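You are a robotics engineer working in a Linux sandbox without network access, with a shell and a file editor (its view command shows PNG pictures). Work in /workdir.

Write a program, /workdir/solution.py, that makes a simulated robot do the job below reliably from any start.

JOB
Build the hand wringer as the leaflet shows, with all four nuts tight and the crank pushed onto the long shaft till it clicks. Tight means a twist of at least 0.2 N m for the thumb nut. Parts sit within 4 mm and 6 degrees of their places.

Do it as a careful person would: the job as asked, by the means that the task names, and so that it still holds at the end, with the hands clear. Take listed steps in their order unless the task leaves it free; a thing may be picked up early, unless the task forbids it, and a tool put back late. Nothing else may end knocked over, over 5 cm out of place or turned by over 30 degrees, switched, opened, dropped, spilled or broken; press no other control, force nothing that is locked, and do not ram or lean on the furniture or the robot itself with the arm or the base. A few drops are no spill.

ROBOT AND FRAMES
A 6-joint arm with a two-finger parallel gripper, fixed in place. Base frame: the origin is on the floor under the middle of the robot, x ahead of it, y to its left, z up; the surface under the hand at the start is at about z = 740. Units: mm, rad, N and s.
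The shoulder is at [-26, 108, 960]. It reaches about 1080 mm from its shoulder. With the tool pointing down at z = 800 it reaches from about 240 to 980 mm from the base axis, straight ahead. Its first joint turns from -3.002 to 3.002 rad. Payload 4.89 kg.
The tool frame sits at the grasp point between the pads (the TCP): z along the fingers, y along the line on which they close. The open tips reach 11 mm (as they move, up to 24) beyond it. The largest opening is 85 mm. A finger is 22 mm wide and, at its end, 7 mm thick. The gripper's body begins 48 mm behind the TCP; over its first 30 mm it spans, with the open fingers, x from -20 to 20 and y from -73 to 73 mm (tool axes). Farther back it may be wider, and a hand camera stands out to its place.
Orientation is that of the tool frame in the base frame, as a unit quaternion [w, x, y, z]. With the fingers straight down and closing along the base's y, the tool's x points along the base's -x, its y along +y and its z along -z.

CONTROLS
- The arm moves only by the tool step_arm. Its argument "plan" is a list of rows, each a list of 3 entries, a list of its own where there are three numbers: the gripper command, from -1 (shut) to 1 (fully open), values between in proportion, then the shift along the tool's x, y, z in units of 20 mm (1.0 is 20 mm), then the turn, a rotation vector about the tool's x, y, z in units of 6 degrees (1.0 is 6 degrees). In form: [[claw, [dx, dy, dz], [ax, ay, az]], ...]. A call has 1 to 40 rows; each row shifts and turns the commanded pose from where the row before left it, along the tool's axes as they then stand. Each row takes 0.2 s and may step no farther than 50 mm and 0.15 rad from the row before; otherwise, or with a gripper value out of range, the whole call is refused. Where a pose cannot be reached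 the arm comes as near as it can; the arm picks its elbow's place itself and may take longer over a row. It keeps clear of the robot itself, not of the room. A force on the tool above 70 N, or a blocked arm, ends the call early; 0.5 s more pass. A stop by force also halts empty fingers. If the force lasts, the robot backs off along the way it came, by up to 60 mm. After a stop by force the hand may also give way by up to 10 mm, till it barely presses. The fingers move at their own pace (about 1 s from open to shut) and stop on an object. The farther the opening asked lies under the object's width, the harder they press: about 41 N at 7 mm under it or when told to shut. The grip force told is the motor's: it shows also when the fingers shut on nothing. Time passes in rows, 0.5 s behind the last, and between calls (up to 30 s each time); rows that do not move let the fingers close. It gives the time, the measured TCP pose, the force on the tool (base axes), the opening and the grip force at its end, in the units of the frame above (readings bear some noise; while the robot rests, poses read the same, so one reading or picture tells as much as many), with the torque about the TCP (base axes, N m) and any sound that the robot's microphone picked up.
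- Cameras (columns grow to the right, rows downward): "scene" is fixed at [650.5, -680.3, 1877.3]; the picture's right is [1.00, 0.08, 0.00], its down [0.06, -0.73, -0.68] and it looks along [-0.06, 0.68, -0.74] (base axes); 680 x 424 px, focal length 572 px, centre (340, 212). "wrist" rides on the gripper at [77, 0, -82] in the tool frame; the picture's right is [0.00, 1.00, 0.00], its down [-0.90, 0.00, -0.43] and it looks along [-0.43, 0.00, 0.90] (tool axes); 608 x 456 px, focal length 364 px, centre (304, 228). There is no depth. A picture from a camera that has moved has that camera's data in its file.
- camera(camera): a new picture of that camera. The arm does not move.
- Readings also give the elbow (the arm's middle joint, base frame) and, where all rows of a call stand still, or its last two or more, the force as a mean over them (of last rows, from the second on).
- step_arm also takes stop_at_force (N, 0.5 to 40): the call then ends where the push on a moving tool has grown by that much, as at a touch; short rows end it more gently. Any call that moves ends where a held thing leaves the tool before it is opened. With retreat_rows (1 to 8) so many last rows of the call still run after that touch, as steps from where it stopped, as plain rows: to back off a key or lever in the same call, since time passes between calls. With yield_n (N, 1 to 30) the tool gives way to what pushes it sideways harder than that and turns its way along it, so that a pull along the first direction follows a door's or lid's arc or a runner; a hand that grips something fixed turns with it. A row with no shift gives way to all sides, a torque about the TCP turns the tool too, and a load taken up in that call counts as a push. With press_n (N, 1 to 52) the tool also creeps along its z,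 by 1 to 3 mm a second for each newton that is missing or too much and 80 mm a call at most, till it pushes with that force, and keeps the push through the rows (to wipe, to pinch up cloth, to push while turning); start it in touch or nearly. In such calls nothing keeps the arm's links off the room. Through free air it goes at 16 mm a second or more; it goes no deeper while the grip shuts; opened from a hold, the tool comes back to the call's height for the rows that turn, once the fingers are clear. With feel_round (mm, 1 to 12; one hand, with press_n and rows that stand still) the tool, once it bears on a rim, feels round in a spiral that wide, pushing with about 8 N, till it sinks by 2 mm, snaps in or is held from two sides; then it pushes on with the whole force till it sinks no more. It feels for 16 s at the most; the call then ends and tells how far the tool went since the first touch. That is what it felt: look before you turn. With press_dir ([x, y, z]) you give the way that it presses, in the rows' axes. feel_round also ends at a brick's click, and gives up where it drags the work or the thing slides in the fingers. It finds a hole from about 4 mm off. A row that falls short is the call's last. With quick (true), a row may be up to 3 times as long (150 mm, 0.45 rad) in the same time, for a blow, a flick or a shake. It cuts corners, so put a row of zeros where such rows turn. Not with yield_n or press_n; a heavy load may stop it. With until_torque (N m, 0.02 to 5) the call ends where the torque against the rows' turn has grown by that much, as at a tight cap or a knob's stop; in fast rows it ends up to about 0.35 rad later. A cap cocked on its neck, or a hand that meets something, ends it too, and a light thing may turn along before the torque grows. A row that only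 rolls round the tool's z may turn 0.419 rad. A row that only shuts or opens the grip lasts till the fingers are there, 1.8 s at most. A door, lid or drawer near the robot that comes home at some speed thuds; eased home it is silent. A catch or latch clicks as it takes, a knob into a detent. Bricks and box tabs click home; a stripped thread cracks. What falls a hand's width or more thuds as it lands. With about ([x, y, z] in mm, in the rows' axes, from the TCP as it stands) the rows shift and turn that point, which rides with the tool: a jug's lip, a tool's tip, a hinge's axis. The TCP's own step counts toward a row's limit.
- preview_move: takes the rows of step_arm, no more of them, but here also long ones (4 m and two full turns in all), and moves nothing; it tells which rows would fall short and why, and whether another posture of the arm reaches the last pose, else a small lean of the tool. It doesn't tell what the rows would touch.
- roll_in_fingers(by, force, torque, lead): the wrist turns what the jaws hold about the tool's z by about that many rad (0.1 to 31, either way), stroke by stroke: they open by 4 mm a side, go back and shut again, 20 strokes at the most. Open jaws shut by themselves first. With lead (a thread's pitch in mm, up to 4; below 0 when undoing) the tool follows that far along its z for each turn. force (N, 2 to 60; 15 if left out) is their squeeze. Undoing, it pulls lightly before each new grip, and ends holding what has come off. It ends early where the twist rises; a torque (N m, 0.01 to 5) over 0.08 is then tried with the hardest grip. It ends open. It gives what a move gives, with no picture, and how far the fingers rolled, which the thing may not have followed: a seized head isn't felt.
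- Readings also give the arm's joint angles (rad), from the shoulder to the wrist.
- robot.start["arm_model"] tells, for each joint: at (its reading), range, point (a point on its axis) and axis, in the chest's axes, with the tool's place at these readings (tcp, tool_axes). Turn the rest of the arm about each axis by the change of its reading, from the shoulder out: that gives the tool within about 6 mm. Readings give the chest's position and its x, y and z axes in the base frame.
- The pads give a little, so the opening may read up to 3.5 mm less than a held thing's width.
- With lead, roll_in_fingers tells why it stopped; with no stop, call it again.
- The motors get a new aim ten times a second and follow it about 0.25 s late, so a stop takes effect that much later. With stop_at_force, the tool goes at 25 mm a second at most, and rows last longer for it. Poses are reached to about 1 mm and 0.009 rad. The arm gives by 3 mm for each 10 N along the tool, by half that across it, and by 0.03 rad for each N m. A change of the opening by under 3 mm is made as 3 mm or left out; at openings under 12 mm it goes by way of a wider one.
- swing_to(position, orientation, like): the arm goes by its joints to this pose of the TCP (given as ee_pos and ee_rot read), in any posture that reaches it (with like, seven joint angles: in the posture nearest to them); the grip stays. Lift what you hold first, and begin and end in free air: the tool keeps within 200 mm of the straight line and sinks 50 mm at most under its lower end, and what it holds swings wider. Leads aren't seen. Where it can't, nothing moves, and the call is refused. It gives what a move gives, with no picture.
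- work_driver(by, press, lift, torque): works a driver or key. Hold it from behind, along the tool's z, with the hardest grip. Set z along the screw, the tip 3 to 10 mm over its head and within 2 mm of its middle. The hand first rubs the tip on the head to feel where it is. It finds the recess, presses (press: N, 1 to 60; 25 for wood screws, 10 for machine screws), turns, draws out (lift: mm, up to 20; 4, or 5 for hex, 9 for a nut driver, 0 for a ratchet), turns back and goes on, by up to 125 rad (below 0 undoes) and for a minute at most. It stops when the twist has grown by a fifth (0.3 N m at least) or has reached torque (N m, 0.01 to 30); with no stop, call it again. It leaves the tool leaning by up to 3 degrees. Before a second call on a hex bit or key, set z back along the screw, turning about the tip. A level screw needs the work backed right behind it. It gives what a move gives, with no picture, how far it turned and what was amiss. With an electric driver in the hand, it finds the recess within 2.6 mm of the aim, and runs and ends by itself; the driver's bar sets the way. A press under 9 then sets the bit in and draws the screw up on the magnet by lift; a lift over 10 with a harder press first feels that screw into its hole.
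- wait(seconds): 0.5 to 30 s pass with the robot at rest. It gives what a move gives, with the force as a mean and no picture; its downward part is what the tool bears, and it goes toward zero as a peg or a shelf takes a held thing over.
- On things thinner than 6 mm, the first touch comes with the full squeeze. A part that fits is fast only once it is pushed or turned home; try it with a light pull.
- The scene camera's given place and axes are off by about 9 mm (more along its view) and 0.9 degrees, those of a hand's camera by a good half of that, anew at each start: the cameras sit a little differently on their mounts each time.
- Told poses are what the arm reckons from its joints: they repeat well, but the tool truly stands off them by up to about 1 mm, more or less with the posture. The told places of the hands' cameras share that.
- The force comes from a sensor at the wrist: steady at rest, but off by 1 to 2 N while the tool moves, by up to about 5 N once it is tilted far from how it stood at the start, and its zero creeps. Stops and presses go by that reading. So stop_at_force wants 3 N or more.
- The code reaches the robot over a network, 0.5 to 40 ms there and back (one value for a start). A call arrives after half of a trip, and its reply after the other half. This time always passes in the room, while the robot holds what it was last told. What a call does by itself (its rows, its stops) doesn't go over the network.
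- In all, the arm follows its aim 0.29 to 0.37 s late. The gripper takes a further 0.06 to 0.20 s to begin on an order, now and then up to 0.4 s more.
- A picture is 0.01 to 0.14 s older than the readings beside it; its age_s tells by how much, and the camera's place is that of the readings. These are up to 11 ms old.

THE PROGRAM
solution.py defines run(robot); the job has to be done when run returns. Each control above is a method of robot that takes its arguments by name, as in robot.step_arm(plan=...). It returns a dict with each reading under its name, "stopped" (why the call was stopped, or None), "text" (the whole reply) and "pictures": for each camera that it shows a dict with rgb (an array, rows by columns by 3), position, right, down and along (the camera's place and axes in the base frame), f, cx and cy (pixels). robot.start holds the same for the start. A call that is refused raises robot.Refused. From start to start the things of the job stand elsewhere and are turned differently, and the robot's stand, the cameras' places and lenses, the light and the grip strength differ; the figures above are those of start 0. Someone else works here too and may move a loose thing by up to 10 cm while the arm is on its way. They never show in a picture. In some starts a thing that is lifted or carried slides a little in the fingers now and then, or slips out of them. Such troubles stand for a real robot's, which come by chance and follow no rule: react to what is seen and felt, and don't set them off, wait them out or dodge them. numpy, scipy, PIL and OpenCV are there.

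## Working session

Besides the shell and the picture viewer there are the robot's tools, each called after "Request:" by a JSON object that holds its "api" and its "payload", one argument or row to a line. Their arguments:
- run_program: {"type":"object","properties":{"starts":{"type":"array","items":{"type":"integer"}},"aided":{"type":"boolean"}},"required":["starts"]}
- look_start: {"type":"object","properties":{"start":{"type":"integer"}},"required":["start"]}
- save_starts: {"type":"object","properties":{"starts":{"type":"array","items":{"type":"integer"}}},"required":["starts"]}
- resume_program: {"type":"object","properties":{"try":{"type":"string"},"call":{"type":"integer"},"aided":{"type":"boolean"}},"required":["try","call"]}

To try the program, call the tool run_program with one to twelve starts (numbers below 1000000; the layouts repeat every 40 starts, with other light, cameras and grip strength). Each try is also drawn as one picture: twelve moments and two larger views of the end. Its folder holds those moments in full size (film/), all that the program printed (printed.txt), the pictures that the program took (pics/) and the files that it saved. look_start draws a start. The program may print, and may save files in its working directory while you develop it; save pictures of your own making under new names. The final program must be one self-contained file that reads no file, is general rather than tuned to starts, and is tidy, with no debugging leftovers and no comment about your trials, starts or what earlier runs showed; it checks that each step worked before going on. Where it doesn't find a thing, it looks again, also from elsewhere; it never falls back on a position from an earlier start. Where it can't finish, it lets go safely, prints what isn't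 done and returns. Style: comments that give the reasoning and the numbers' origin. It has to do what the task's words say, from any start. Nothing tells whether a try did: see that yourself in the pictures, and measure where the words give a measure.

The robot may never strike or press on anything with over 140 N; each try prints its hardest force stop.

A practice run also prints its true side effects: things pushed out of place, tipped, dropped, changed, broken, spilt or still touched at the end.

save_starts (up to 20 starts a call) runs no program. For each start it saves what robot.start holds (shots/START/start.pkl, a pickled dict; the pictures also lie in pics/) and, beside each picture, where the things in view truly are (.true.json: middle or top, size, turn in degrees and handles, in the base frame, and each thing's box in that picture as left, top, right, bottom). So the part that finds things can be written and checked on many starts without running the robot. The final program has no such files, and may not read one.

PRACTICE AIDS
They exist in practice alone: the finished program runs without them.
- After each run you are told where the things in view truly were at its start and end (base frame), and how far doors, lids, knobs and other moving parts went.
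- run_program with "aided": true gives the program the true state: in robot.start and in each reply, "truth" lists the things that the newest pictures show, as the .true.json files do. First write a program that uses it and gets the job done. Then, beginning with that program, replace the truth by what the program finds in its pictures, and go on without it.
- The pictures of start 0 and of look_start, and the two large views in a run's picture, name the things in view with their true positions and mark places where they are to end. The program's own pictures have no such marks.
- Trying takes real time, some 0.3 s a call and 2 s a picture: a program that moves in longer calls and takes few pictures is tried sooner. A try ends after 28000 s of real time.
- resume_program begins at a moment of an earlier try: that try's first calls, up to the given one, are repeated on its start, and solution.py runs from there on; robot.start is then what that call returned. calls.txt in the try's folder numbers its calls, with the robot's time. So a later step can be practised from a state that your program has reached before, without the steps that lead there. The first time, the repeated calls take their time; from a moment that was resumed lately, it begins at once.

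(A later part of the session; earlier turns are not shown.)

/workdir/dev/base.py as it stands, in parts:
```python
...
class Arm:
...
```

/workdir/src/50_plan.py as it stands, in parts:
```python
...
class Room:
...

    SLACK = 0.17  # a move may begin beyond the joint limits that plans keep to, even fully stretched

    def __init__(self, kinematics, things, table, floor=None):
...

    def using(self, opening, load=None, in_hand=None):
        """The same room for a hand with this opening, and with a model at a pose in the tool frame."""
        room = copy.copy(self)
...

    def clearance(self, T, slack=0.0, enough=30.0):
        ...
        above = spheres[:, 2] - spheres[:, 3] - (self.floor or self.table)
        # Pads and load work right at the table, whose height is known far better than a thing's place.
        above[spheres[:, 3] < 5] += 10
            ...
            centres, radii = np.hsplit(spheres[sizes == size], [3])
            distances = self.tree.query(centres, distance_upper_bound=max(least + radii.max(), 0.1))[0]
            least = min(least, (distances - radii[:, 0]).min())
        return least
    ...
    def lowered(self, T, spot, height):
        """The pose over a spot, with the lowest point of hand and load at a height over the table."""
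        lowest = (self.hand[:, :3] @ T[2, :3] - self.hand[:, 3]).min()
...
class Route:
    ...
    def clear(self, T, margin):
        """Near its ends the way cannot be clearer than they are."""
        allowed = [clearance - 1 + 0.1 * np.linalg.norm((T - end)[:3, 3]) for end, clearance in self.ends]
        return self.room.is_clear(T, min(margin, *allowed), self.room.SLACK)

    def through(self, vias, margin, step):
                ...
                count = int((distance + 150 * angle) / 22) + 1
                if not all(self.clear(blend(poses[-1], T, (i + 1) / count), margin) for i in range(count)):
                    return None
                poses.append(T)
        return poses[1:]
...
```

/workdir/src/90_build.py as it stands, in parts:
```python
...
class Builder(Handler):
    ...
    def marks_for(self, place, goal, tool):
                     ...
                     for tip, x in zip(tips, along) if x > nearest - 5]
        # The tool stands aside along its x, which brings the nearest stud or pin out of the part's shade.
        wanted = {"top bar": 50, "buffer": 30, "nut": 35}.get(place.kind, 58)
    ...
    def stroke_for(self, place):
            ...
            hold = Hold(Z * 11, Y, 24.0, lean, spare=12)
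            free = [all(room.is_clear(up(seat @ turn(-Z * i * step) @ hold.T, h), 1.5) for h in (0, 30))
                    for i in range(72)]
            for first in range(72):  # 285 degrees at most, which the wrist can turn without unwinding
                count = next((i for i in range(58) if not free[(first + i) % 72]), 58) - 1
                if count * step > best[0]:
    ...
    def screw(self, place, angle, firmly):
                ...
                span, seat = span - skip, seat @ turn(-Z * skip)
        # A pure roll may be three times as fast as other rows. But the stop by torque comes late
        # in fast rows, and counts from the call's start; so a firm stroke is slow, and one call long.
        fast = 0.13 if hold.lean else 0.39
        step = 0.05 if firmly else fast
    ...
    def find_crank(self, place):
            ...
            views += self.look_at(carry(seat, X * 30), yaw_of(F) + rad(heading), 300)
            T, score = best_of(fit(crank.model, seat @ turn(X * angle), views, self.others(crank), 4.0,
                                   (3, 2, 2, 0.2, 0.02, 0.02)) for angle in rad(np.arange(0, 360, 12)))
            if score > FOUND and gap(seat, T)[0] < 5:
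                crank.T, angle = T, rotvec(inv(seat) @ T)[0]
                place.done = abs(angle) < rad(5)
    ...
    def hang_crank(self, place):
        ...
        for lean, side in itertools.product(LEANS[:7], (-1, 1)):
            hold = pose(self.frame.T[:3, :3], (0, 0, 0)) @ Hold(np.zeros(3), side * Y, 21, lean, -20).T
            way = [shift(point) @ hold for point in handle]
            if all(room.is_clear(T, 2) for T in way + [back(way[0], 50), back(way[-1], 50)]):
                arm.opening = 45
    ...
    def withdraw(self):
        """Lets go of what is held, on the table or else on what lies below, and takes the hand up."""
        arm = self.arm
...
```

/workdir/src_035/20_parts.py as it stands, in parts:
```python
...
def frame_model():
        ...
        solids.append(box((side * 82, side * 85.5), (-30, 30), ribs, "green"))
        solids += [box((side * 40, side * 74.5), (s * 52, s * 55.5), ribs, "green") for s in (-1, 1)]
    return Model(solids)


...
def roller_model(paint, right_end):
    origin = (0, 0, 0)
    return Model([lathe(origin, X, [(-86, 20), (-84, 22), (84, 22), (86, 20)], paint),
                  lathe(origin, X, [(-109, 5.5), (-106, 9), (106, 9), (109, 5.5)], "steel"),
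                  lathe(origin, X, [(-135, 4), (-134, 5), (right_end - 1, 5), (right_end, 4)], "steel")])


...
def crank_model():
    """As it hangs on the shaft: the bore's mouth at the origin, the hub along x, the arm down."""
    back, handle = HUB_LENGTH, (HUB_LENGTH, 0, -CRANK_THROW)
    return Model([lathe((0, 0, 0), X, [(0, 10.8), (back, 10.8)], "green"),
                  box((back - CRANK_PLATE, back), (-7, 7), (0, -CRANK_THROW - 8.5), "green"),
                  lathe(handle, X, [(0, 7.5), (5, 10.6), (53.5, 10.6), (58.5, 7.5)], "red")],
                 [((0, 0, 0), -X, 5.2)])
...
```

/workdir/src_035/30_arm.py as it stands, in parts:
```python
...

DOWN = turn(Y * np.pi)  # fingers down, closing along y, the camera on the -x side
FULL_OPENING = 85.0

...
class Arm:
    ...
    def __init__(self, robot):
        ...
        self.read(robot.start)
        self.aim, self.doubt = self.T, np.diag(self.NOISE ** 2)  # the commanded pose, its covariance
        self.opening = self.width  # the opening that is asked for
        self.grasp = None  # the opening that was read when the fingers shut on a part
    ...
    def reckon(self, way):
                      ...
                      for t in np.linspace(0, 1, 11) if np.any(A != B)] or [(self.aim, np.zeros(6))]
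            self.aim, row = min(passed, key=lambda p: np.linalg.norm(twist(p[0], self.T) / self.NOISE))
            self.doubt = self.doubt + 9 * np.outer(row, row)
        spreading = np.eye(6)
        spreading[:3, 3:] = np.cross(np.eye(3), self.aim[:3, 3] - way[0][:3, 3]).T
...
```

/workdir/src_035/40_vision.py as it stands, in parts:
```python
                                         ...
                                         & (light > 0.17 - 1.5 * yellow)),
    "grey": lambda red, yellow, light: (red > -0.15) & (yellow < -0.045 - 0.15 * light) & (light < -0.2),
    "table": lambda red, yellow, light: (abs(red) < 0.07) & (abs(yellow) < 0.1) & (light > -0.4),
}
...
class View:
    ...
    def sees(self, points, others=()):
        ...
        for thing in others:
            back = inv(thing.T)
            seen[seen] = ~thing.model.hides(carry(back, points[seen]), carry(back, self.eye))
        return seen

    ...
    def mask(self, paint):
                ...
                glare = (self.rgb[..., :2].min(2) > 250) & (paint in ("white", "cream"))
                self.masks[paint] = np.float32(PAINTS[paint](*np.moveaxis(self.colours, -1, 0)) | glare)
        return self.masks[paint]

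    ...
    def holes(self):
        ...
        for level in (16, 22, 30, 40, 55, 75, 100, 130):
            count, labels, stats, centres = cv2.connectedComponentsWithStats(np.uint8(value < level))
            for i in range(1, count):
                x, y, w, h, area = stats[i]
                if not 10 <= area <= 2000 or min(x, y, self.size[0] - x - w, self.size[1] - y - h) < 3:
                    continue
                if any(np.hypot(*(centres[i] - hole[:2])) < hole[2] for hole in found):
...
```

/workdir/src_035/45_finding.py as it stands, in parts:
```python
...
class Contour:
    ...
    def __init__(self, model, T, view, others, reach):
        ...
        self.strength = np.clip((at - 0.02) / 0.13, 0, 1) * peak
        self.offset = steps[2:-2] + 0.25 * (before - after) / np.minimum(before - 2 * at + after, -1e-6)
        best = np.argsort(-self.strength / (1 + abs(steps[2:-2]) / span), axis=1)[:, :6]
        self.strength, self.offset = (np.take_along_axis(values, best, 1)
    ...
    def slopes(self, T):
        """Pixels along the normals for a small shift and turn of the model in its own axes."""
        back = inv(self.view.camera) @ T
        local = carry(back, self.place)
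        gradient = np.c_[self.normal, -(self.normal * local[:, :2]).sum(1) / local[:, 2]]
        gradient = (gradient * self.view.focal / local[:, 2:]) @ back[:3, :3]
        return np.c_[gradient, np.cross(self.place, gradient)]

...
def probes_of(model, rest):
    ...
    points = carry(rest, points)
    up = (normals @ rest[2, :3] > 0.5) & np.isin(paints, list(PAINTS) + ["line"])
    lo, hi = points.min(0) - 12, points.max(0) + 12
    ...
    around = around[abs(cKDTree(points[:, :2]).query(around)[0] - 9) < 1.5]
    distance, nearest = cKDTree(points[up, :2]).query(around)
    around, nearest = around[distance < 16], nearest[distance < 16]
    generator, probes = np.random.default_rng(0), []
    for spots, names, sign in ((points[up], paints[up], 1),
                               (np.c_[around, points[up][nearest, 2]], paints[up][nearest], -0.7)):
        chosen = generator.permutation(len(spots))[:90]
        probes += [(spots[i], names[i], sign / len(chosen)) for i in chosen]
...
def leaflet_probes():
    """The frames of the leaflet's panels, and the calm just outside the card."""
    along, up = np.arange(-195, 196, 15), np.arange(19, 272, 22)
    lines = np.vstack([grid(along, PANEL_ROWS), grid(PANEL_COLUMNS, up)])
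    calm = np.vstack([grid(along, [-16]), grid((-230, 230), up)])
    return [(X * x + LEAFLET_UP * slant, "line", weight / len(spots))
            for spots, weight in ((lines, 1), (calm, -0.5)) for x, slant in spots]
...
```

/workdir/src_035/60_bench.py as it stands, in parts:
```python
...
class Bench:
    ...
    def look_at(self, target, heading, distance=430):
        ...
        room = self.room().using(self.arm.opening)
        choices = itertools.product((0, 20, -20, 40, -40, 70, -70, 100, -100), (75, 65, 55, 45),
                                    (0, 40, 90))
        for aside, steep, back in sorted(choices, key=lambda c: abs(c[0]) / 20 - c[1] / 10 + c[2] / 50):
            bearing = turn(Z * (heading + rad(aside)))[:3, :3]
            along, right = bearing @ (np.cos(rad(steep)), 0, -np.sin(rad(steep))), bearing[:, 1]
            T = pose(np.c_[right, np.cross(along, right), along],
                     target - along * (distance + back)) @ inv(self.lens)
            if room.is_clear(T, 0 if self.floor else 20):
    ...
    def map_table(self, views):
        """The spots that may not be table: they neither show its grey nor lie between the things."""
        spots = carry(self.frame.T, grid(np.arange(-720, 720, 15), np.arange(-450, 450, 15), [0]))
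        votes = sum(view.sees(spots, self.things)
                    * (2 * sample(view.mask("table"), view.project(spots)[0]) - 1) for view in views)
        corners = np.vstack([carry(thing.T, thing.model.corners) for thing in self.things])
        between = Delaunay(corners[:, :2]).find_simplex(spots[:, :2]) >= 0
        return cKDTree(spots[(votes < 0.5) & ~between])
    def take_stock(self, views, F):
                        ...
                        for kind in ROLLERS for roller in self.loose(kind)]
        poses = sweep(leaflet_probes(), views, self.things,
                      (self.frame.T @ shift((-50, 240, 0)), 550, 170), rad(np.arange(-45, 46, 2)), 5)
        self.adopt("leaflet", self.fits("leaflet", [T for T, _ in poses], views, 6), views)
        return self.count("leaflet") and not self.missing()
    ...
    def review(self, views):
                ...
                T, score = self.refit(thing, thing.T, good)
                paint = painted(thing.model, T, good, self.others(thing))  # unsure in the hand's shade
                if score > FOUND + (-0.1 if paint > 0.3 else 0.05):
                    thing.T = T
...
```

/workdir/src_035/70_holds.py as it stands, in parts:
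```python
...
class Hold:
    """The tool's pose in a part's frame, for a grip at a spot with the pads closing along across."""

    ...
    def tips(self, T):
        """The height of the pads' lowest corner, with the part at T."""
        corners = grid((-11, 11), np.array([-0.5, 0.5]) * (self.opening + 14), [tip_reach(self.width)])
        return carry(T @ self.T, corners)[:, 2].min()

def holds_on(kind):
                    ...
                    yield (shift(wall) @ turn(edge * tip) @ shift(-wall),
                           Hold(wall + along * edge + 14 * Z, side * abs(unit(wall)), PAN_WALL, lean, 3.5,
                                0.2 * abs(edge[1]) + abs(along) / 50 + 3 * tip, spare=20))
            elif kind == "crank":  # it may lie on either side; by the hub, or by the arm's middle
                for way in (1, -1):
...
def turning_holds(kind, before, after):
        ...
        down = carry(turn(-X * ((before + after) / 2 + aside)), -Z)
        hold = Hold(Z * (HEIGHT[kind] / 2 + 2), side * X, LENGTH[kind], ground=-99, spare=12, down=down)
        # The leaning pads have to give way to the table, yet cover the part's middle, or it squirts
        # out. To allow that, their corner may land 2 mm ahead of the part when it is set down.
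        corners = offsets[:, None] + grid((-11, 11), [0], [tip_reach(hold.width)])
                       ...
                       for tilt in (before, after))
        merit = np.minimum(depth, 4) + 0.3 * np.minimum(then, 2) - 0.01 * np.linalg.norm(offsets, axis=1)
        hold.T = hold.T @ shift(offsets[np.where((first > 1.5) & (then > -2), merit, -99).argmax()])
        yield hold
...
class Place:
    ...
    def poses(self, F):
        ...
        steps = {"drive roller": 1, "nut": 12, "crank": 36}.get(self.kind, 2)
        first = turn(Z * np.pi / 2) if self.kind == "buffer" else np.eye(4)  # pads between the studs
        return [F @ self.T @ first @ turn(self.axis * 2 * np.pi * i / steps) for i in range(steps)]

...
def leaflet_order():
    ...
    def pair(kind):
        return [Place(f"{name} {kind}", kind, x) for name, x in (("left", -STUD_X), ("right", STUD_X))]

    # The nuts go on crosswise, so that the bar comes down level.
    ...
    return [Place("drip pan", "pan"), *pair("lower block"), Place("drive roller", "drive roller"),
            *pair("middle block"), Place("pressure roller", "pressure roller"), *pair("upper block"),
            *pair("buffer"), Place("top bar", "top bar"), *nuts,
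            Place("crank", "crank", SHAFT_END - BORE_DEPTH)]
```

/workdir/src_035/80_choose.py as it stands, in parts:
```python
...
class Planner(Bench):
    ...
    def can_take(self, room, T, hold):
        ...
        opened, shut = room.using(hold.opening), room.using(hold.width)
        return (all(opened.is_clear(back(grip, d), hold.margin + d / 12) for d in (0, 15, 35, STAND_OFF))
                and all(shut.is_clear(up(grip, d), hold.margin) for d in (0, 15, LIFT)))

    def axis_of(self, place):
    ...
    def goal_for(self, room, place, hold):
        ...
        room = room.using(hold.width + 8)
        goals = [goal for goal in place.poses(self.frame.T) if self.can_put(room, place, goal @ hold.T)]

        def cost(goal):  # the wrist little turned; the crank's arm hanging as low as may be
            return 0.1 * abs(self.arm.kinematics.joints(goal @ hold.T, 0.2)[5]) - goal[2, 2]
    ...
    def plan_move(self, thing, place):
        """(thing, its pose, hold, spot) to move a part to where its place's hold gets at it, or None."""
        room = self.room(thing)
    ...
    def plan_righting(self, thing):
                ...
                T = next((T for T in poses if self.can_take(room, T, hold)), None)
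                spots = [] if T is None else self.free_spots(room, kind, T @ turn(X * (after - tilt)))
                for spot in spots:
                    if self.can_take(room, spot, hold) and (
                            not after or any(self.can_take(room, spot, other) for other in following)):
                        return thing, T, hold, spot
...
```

```bash
cd /workdir && rm -rf src_pre && cp -r src src_pre && cd dev && python - <<'E'
from sub import sub
p='../src/20_parts.py'
sub(p,'''        solids += [box((side * 40, side * 74.5), (s * 52, s * 55.5), ribs, "green") for s in (-1, 1)]
''','''        solids += [box((side * 40, side * 74.5), (s * 52, s * 55.5), ribs, "green")
                   for s in (-1, 1)]
''')
sub(p,'''    origin = (0, 0, 0)
    return Model([lathe(origin, X, [(-86, 20), (-84, 22), (84, 22), (86, 20)], paint),
                  lathe(origin, X, [(-109, 5.5), (-106, 9), (106, 9), (109, 5.5)], "steel"),
                  lathe(origin, X, [(-135, 4), (-134, 5), (right_end - 1, 5), (right_end, 4)], "steel")])
''','''    origin, shaft = (0, 0, 0), [(-135, 4), (-134, 5), (right_end - 1, 5), (right_end, 4)]
    return Model([lathe(origin, X, [(-86, 20), (-84, 22), (84, 22), (86, 20)], paint),
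                  lathe(origin, X, [(-109, 5.5), (-106, 9), (106, 9), (109, 5.5)], "steel"),
                  lathe(origin, X, shaft, "steel")])
''')
p='../src/30_arm.py'
sub(p,'''        self.aim, self.doubt = self.T, np.diag(self.NOISE ** 2)  # the commanded pose, its covariance
''','''        self.aim = self.T  # the commanded pose
        self.doubt = np.diag(self.NOISE ** 2)  # its covariance
''')
sub(p,'''            self.aim, row = min(passed, key=lambda p: np.linalg.norm(twist(p[0], self.T) / self.NOISE))
''','''            self.aim, row = min(passed,
                                key=lambda p: np.linalg.norm(twist(p[0], self.T) / self.NOISE))
''')
p='../src/40_vision.py'
sub(p,'''    "grey": lambda red, yellow, light: (red > -0.15) & (yellow < -0.045 - 0.15 * light) & (light < -0.2),
''','''    "grey": lambda red, yellow, light: ((red > -0.15) & (yellow < -0.045 - 0.15 * light)
                                        & (light < -0.2)),
''')
sub(p,'''                self.masks[paint] = np.float32(PAINTS[paint](*np.moveaxis(self.colours, -1, 0)) | glare)
''','''                matches = PAINTS[paint](*np.moveaxis(self.colours, -1, 0))
                self.masks[paint] = np.float32(matches | glare)
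''')
sub(p,'''            count, labels, stats, centres = cv2.connectedComponentsWithStats(np.uint8(value < level))
''','''            dark = np.uint8(value < level)
            count, labels, stats, centres = cv2.connectedComponentsWithStats(dark)
''')
sub(p,'''                if not 10 <= area <= 2000 or min(x, y, self.size[0] - x - w, self.size[1] - y - h) < 3:
''','''                border = min(x, y, self.size[0] - x - w, self.size[1] - y - h)
                if not 10 <= area <= 2000 or border < 3:
''')
p='../src/45_finding.py'
sub(p,'''        self.offset = steps[2:-2] + 0.25 * (before - after) / np.minimum(before - 2 * at + after, -1e-6)
''','''        bend = np.minimum(before - 2 * at + after, -1e-6)
        self.offset = steps[2:-2] + 0.25 * (before - after) / bend  # the top of a parabola
''')
p='../src/50_plan.py'
sub(p,'''    SLACK = 0.17  # a move may begin beyond the joint limits that plans keep to, even fully stretched
''','''    SLACK = 0.17  # a move may begin beyond the joint limits that plans keep to, even stretched
''')
sub(p,'"""The same room for a hand with this opening, and with a model at a pose in the tool frame."""','"""The same room for a hand with this opening, and with a load posed in the tool frame."""')
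sub(p,"# Pads and load work right at the table, whose height is known far better than a thing's place.","# Pads and load work right at the table, whose height is known far better than any place.")
sub(p,'''            distances = self.tree.query(centres, distance_upper_bound=max(least + radii.max(), 0.1))[0]
''','''            reach = max(least + radii.max(), 0.1)
            distances = self.tree.query(centres, distance_upper_bound=reach)[0]
''')
sub(p,'"""The pose over a spot, with the lowest point of hand and load at a height over the table."""','"""The pose over a spot, with the lowest point of hand and load this far off the table."""')
sub(p,'''        allowed = [clearance - 1 + 0.1 * np.linalg.norm((T - end)[:3, 3]) for end, clearance in self.ends]
''','''        allowed = [clearance - 1 + 0.1 * np.linalg.norm((T - end)[:3, 3])
                   for end, clearance in self.ends]
''')
sub(p,'''                if not all(self.clear(blend(poses[-1], T, (i + 1) / count), margin) for i in range(count)):
''','''                if not all(self.clear(blend(poses[-1], T, (i + 1) / count), margin)
                           for i in range(count)):
''')
p='../src/60_bench.py'
sub(p,'''        choices = itertools.product((0, 20, -20, 40, -40, 70, -70, 100, -100), (75, 65, 55, 45),
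                                    (0, 40, 90))
        for aside, steep, back in sorted(choices, key=lambda c: abs(c[0]) / 20 - c[1] / 10 + c[2] / 50):
''','''        choices = sorted(itertools.product((0, 20, -20, 40, -40, 70, -70, 100, -100),
                                           (75, 65, 55, 45), (0, 40, 90)),
                         key=lambda c: abs(c[0]) / 20 - c[1] / 10 + c[2] / 50)
        for aside, steep, farther in choices:
''')
sub(p,"target - along * (distance + back)) @ inv(self.lens)","target - along * (distance + farther)) @ inv(self.lens)")
sub(p,'"""The spots that may not be table: they neither show its grey nor lie between the things."""','"""The spots that may not be table: they neither show its grey nor lie between things."""')
sub(p,'''                    * (2 * sample(view.mask("table"), view.project(spots)[0]) - 1) for view in views)
''','''                    * (2 * sample(view.mask("table"), view.project(spots)[0]) - 1)
                    for view in views)
''')
sub(p,'''        poses = sweep(leaflet_probes(), views, self.things,
                      (self.frame.T @ shift((-50, 240, 0)), 550, 170), rad(np.arange(-45, 46, 2)), 5)
''','''        behind = self.frame.T @ shift((-50, 240, 0)), 550, 170
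        poses = sweep(leaflet_probes(), views, self.things, behind, rad(np.arange(-45, 46, 2)), 5)
''')
sub(p,'''                paint = painted(thing.model, T, good, self.others(thing))  # unsure in the hand's shade
''','''                # The paint is unsure in the hand's shade, so its absence only raises the bar.
                paint = painted(thing.model, T, good, self.others(thing))
''')
p='../src/70_holds.py'
sub(p,'''"""The tool's pose in a part's frame, for a grip at a spot with the pads closing along across."""''','''"""The tool's pose in a part's frame, for a grip at a spot; the pads close along across."""''')
sub(p,'''        corners = grid((-11, 11), np.array([-0.5, 0.5]) * (self.opening + 14), [tip_reach(self.width)])
''','''        half = self.opening / 2 + 7
        corners = grid((-11, 11), (-half, half), [tip_reach(self.width)])
''')
sub(p,'''                           Hold(wall + along * edge + 14 * Z, side * abs(unit(wall)), PAN_WALL, lean, 3.5,
                                0.2 * abs(edge[1]) + abs(along) / 50 + 3 * tip, spare=20))
''','''                           Hold(wall + along * edge + 14 * Z, side * abs(unit(wall)), PAN_WALL,
                                lean, 3.5, 0.2 * abs(edge[1]) + abs(along) / 50 + 3 * tip, 20))
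''')
sub(p,'''        hold = Hold(Z * (HEIGHT[kind] / 2 + 2), side * X, LENGTH[kind], ground=-99, spare=12, down=down)
''','''        hold = Hold(Z * (HEIGHT[kind] / 2 + 2), side * X, LENGTH[kind], ground=-99, spare=12,
                    down=down)
''')
sub(p,'''        merit = np.minimum(depth, 4) + 0.3 * np.minimum(then, 2) - 0.01 * np.linalg.norm(offsets, axis=1)
''','''        merit = (np.minimum(depth, 4) + 0.3 * np.minimum(then, 2)
                 - 0.01 * np.linalg.norm(offsets, axis=1))
''')
sub(p,'''        first = turn(Z * np.pi / 2) if self.kind == "buffer" else np.eye(4)  # pads between the studs
''','''        first = turn(Z * np.pi / 2 * (self.kind == "buffer"))  # the pads go between the studs
''')
sub(p,'''        return [Place(f"{name} {kind}", kind, x) for name, x in (("left", -STUD_X), ("right", STUD_X))]
''','''        return [Place(f"left {kind}", kind, -STUD_X), Place(f"right {kind}", kind, STUD_X)]
''')
sub(p,'''            *pair("middle block"), Place("pressure roller", "pressure roller"), *pair("upper block"),
            *pair("buffer"), Place("top bar", "top bar"), *nuts,
''','''            *pair("middle block"), Place("pressure roller", "pressure roller"),
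            *pair("upper block"), *pair("buffer"), Place("top bar", "top bar"), *nuts,
''')
p='../src/80_choose.py'
sub(p,'''        return (all(opened.is_clear(back(grip, d), hold.margin + d / 12) for d in (0, 15, 35, STAND_OFF))
''','''        return (all(opened.is_clear(back(grip, d), hold.margin + d / 12)
                    for d in (0, 15, 35, STAND_OFF))
''')
sub(p,'''        goals = [goal for goal in place.poses(self.frame.T) if self.can_put(room, place, goal @ hold.T)]
''','''        goals = [goal for goal in place.poses(self.frame.T)
                 if self.can_put(room, place, goal @ hold.T)]
''')
sub(p,'''"""(thing, its pose, hold, spot) to move a part to where its place's hold gets at it, or None."""''','''"""(thing, its pose, hold, spot) to move a part to where the hold that its place needs
        gets at it, or None."""''')
sub(p,'''                spots = [] if T is None else self.free_spots(room, kind, T @ turn(X * (after - tilt)))
                for spot in spots:
                    if self.can_take(room, spot, hold) and (
                            not after or any(self.can_take(room, spot, other) for other in following)):
''','''                if T is None:
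                    continue
                for spot in self.free_spots(room, kind, T @ turn(X * (after - tilt))):
                    if self.can_take(room, spot, hold) and (
                            not after or any(self.can_take(room, spot, h) for h in following)):
''')
sub(p,'''        cost = (np.maximum(abs(out - 650) - 150, 0) / 2 + np.maximum(150 - self.inland(spots), 0) / 3
                + way / 12 - spare(spots + Z * 10, model.size + 60))
''','''        cost = (np.maximum(abs(out - 650) - 150, 0) / 2
                + np.maximum(150 - self.inland(spots), 0) / 3
                + way / 12 - spare(spots + Z * 10, model.size + 60))
''')
p='../src/85_handle.py'
sub(p,'"""After trouble: puts a part that is still held on the table, or strikes off a fallen one."""','"""After trouble: sets a part down that is still held, or strikes off a fallen one."""')
p='../src/90_build.py'
sub(p,"# The tool stands aside along its x, which brings the nearest stud or pin out of the part's shade.","# The tool stands aside along its x, so that the part does not hide the nearest stud or pin.")
sub(p,'''            free = [all(room.is_clear(up(seat @ turn(-Z * i * step) @ hold.T, h), 1.5) for h in (0, 30))
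                    for i in range(72)]
            for first in range(72):  # 285 degrees at most, which the wrist can turn without unwinding
''','''            grips = [seat @ turn(-Z * i * step) @ hold.T for i in range(72)]
            free = [all(room.is_clear(up(grip, h), 1.5) for h in (0, 30)) for grip in grips]
            for first in range(72):  # 285 degrees at most, which the wrist turns without unwinding
''')
sub(p,'''        # A pure roll may be three times as fast as other rows. But the stop by torque comes late
        # in fast rows, and counts from the call's start; so a firm stroke is slow, and one call long.
''','''        # A pure roll may be three times as fast as other rows. But the stop by torque comes late in
        # fast rows, and counts from the call's start; so a firm stroke is slow and one call long.
''')
sub(p,'''            T, score = best_of(fit(crank.model, seat @ turn(X * angle), views, self.others(crank), 4.0,
                                   (3, 2, 2, 0.2, 0.02, 0.02)) for angle in rad(np.arange(0, 360, 12)))
''','''            T, score = best_of(fit(crank.model, seat @ turn(X * angle), views, self.others(crank),
                                   4.0, (3, 2, 2, 0.2, 0.02, 0.02))
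                               for angle in rad(np.arange(0, 360, 12)))
''')
sub(p,'''            hold = pose(self.frame.T[:3, :3], (0, 0, 0)) @ Hold(np.zeros(3), side * Y, 21, lean, -20).T
            way = [shift(point) @ hold for point in handle]
''','''            hold = Hold(np.zeros(3), side * Y, 21, lean, -20)
            way = [pose(self.frame.T[:3, :3], point) @ hold.T for point in handle]
''')
sub(p,'"""Lets go of what is held, on the table or else on what lies below, and takes the hand up."""','"""Sets down what is held, on the table or else on what lies below; takes the hand up."""')
E
cd /workdir && awk 'length>100 {print FILENAME":"FNR": "length": "$0}' src/*.py; ./build.sh; python -m pyflakes solution.py 2>&1 | head; python -m pycodestyle --max-line-length=100 solution.py 2>&1 | head; grep -n -i -E "trial|start [0-9]|earlier|debug|todo|runs? " solution.py | head -20
```

```text
2486 solution.py
python3.13: No module named pyflakes
python3.13: No module named pycodestyle
321:    """160 x 100 mm over a 2.5 mm bead that runs round the rim; the tub counts as filled."""
```

```bash
cd /workdir && cat > dev/lint.py <<'E'
import ast,sys,builtins,collections
src=open('/workdir/solution.py').read(); t=ast.parse(src)
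top=set()
for n in t.body:
    if isinstance(n,(ast.FunctionDef,ast.ClassDef)): top.add(n.name)
    elif isinstance(n,ast.Assign):
        for x in ast.walk(n.targets[0]):
            if isinstance(x,ast.Name) and isinstance(x.ctx,ast.Store): top.add(x.id)
    elif isinstance(n,(ast.Import,ast.ImportFrom)):
        for a in n.names: top.add(a.asname or a.name)
loads=collections.Counter(x.id for x in ast.walk(t) if isinstance(x,ast.Name) and isinstance(x.ctx,ast.Load))
attrs=collections.Counter(x.attr for x in ast.walk(t) if isinstance(x,ast.Attribute) and isinstance(x.ctx,ast.Load))
print('unused top',[n for n in top if not loads[n]])
print('unused methods',[f.name for c in t.body if isinstance(c,ast.ClassDef) for f in c.body if isinstance(f,ast.FunctionDef) and not attrs[f.name] and not f.name.startswith('__')])
print('unused attrs',{x.attr for x in ast.walk(t) if isinstance(x,ast.Attribute) and isinstance(x.ctx,ast.Store) and not attrs[x.attr]})
for f in ast.walk(t):
    if isinstance(f,(ast.FunctionDef,ast.Lambda)):
        st={x.id for x in ast.walk(f) if isinstance(x,ast.Name) and isinstance(x.ctx,ast.Store)}|{a.arg for a in f.args.args}
        ld={x.id for x in ast.walk(f) if isinstance(x,ast.Name) and isinstance(x.ctx,ast.Load)}
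        nm=getattr(f,'name','lambda')
        if st&(top|set(dir(builtins)))-{'_'}: print('shadow',nm,f.lineno,st&(top|set(dir(builtins))))
        if st-ld-{'_','self'} and nm!='lambda': print('unused local',nm,f.lineno,st-ld-{'_','self'})
print('undefined',{n for n in loads if n not in top and not hasattr(builtins,n)}-{x.id for x in ast.walk(t) if isinstance(x,ast.Name) and isinstance(x.ctx,ast.Store)}-{a.arg for a in ast.walk(t) if isinstance(a,ast.arg)}-{f.name for f in ast.walk(t) if isinstance(f,ast.FunctionDef)}-{h.name for h in ast.walk(t) if isinstance(h,ast.ExceptHandler)})
print('long',[i+1 for i,l in enumerate(src.split('\n')) if len(l)>100 or l!=l.rstrip()])
E
python dev/lint.py
```

```text
unused top ['DOWN', 'run']
unused methods []
unused attrs set()
shadow crank_model 341 {'back'}
shadow probes_of 1018 {'up'}
shadow leaflet_probes 1037 {'up'}
unused local sweep 1046 {'score'}
shadow sees 755 {'back'}
shadow slopes 952 {'back'}
undefined set()
long []
```

```bash
cd /workdir/dev && export OMP_NUM_THREADS=1 OPENBLAS_NUM_THREADS=1 && grep -l DOWN *.py; python - <<'E'
from sub import sub
sub('../src/30_arm.py','DOWN = turn(Y * np.pi)  # fingers down, closing along y, the camera on the -x side\n','')
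sub('../src/20_parts.py','''    back, handle = HUB_LENGTH, (HUB_LENGTH, 0, -CRANK_THROW)
    return Model([lathe((0, 0, 0), X, [(0, 10.8), (back, 10.8)], "green"),
                  box((back - CRANK_PLATE, back), (-7, 7), (0, -CRANK_THROW - 8.5), "green"),
''','''    rear, handle = HUB_LENGTH, (HUB_LENGTH, 0, -CRANK_THROW)
    return Model([lathe((0, 0, 0), X, [(0, 10.8), (rear, 10.8)], "green"),
                  box((rear - CRANK_PLATE, rear), (-7, 7), (0, -CRANK_THROW - 8.5), "green"),
''')
p='../src/45_finding.py'
sub(p,'''    up = (normals @ rest[2, :3] > 0.5)''','''    top = (normals @ rest[2, :3] > 0.5)''')
sub(p,'cKDTree(points[up, :2])','cKDTree(points[top, :2])')
sub(p,'''    for spots, names, sign in ((points[up], paints[up], 1),
                               (np.c_[around, points[up][nearest, 2]], paints[up][nearest], -0.7)):
''','''    beside = np.c_[around, points[top][nearest, 2]]
    for spots, names, sign in ((points[top], paints[top], 1), (beside, paints[top][nearest], -0.7)):
''')
sub(p,'''    along, up = np.arange(-195, 196, 15), np.arange(19, 272, 22)
    lines = np.vstack([grid(along, PANEL_ROWS), grid(PANEL_COLUMNS, up)])
    calm = np.vstack([grid(along, [-16]), grid((-230, 230), up)])
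''','''    along, slants = np.arange(-195, 196, 15), np.arange(19, 272, 22)
    lines = np.vstack([grid(along, PANEL_ROWS), grid(PANEL_COLUMNS, slants)])
    calm = np.vstack([grid(along, [-16]), grid((-230, 230), slants)])
''')
sub(p,'''        back = inv(self.view.camera) @ T
        local = carry(back, self.place)
''','''        seen = inv(self.view.camera) @ T
        local = carry(seen, self.place)
''')
sub(p,"@ back[:3, :3]\n","@ seen[:3, :3]\n")
sub('../src/40_vision.py','''            back = inv(thing.T)
            seen[seen] = ~thing.model.hides(carry(back, points[seen]), carry(back, self.eye))
''','''            local = inv(thing.T)
            seen[seen] = ~thing.model.hides(carry(local, points[seen]), carry(local, self.eye))
''')
E
cd .. && ./build.sh && python dev/lint.py && cd dev && (V=1 python dry.py ../layouts/t28.pkl ../layouts/t29.pkl ../layouts/t30.pkl > /tmp/d1.txt 2>&1 & V=1 python dry.py ../layouts/t31.pkl ../layouts/t32.pkl ../layouts/t33.pkl > /tmp/d2.txt 2>&1; wait; cat /tmp/d1.txt /tmp/d2.txt)
```

```text
base.py
t12.py
2485 solution.py
unused top ['run']
unused methods []
unused attrs set()
unused local sweep 1045 {'score'}
undefined set()
long []
../layouts/t28.pkl ok []  rows 5774 cpu 21 29/9:90e327 30/14:90e318 26/14:90e316 30/13:90e202(1s) 18/13:50e352 34/15:130e318(2s) 28/14:130e405(1s) 17/14:90e381 28/15:130e325 36/13:50e351 28/13:50e351 25/15:130e376 36/15:90e429 22/14:90e324 7/14:90e307 24/15:130e293 20/0:0e271
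../layouts/t29.pkl ok ['upper block:-40°', 'MOVE upper block', 'pan:0°', 'span130/-12']  rows 6508 cpu 19 21/0:0e131 37/13:130e204 32/13:50e284 46/13:50e229 30/15:90e202 30/14:90e250 39/16:90e282 26/16:130e165(1s) 34/14:90e284 42/13:50e212 18/18:130e224 17/16:90e221 22/18:250e282 29/19:130e181 19/15:90e188 26/16:130e273 21/16:130e203 22/0:0e271
../layouts/t30.pkl ok ['pan:12°', 'middle block:50°', 'MOVE middle block', 'span100/-6']  rows 6526 cpu 20 40/14:130e204(2s) 20/15:90e282 20/13:50e285 30/15:90e202 32/14:90e250 25/0:0e135 43/13:50e228 32/15:90e195 20/14:90e284 25/13:50e212 20/17:130e224 15/16:90e221 23/18:250e283 34/15:130e260 16/15:90e188 28/15:130e273 20/18:250e119(1s) 22/0:0e271
../layouts/t31.pkl ok []  rows 5813 cpu 26 33/3:0e237 26/14:90e317 32/14:90e317 30/13:90e202(1s) 36/15:130e367(2s) 17/14:90e381 38/14:90e368(1s) 34/15:130e267(2s) 17/15:90e192 34/15:130e223(1s) 34/14:90e315 25/16:130e377 24/17:170e189(2s) 16/14:90e324 32/14:90e307 22/15:130e202(1s) 24/0:0e271
../layouts/t32.pkl ok []  rows 5701 cpu 25 39/10:130e107(2s) 23/14:90e318 24/14:90e316 30/13:90e202(2s) 8/13:50e352 26/14:90e318 27/15:170e442(3s) 32/14:90e316 18/14:90e191(1s) 23/13:50e351 15/13:50e350 26/15:130e376 36/15:90e425 17/15:90e324 7/14:90e342 24/15:130e198(2s) 24/0:0e271
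../layouts/t33.pkl ok ['MOVE upper block']  rows 6021 cpu 28 35/8:50e287 26/14:90e317 30/14:90e317 26/13:90e202(2s) 32/15:130e366(4s) 28/13:50e353 34/15:130e415(2s) 19/14:90e381 29/0:0e107 28/15:130e325 26/14:90e315 14/13:50e351 25/15:130e376 44/14:90e410 14/14:90e324 17/14:90e307 24/15:130e203(1s) 25/0:0e271
```

```bash
cd /workdir && rm -rf src_pre && cp -r src src_036 && head -c 600 solution.py && tail -12 solution.py
```

```text
"""Builds the hand wringer in the order of its leaflet.

The hand camera surveys the table and calibrates its own mount on the holes of the parts. Every
part is found by fitting a model of it to the pictures, looked at again just before it is taken,
measured in the fingers, put in its place with guarded moves and checked there. A model of the
arm and of all things on the table keeps every move clear.

Units are mm, rad and N. A pose is a 4 x 4 matrix, in the base frame unless said otherwise.
"""
import contextlib
import copy
import itertools
from functools import cached_property, lru_cache

im                + ["the nuts are not tight"] * (not self.tight))


def run(robot):
    builder = Builder(robot)
    try:
        builder.build()
    except Trouble as trouble:
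        print(f"Stopping, since {trouble}.")
    builder.withdraw()
    undone = builder.undone()
    print("Not done: " + "; ".join(undone) + "." if undone else "The wringer is built.")
```

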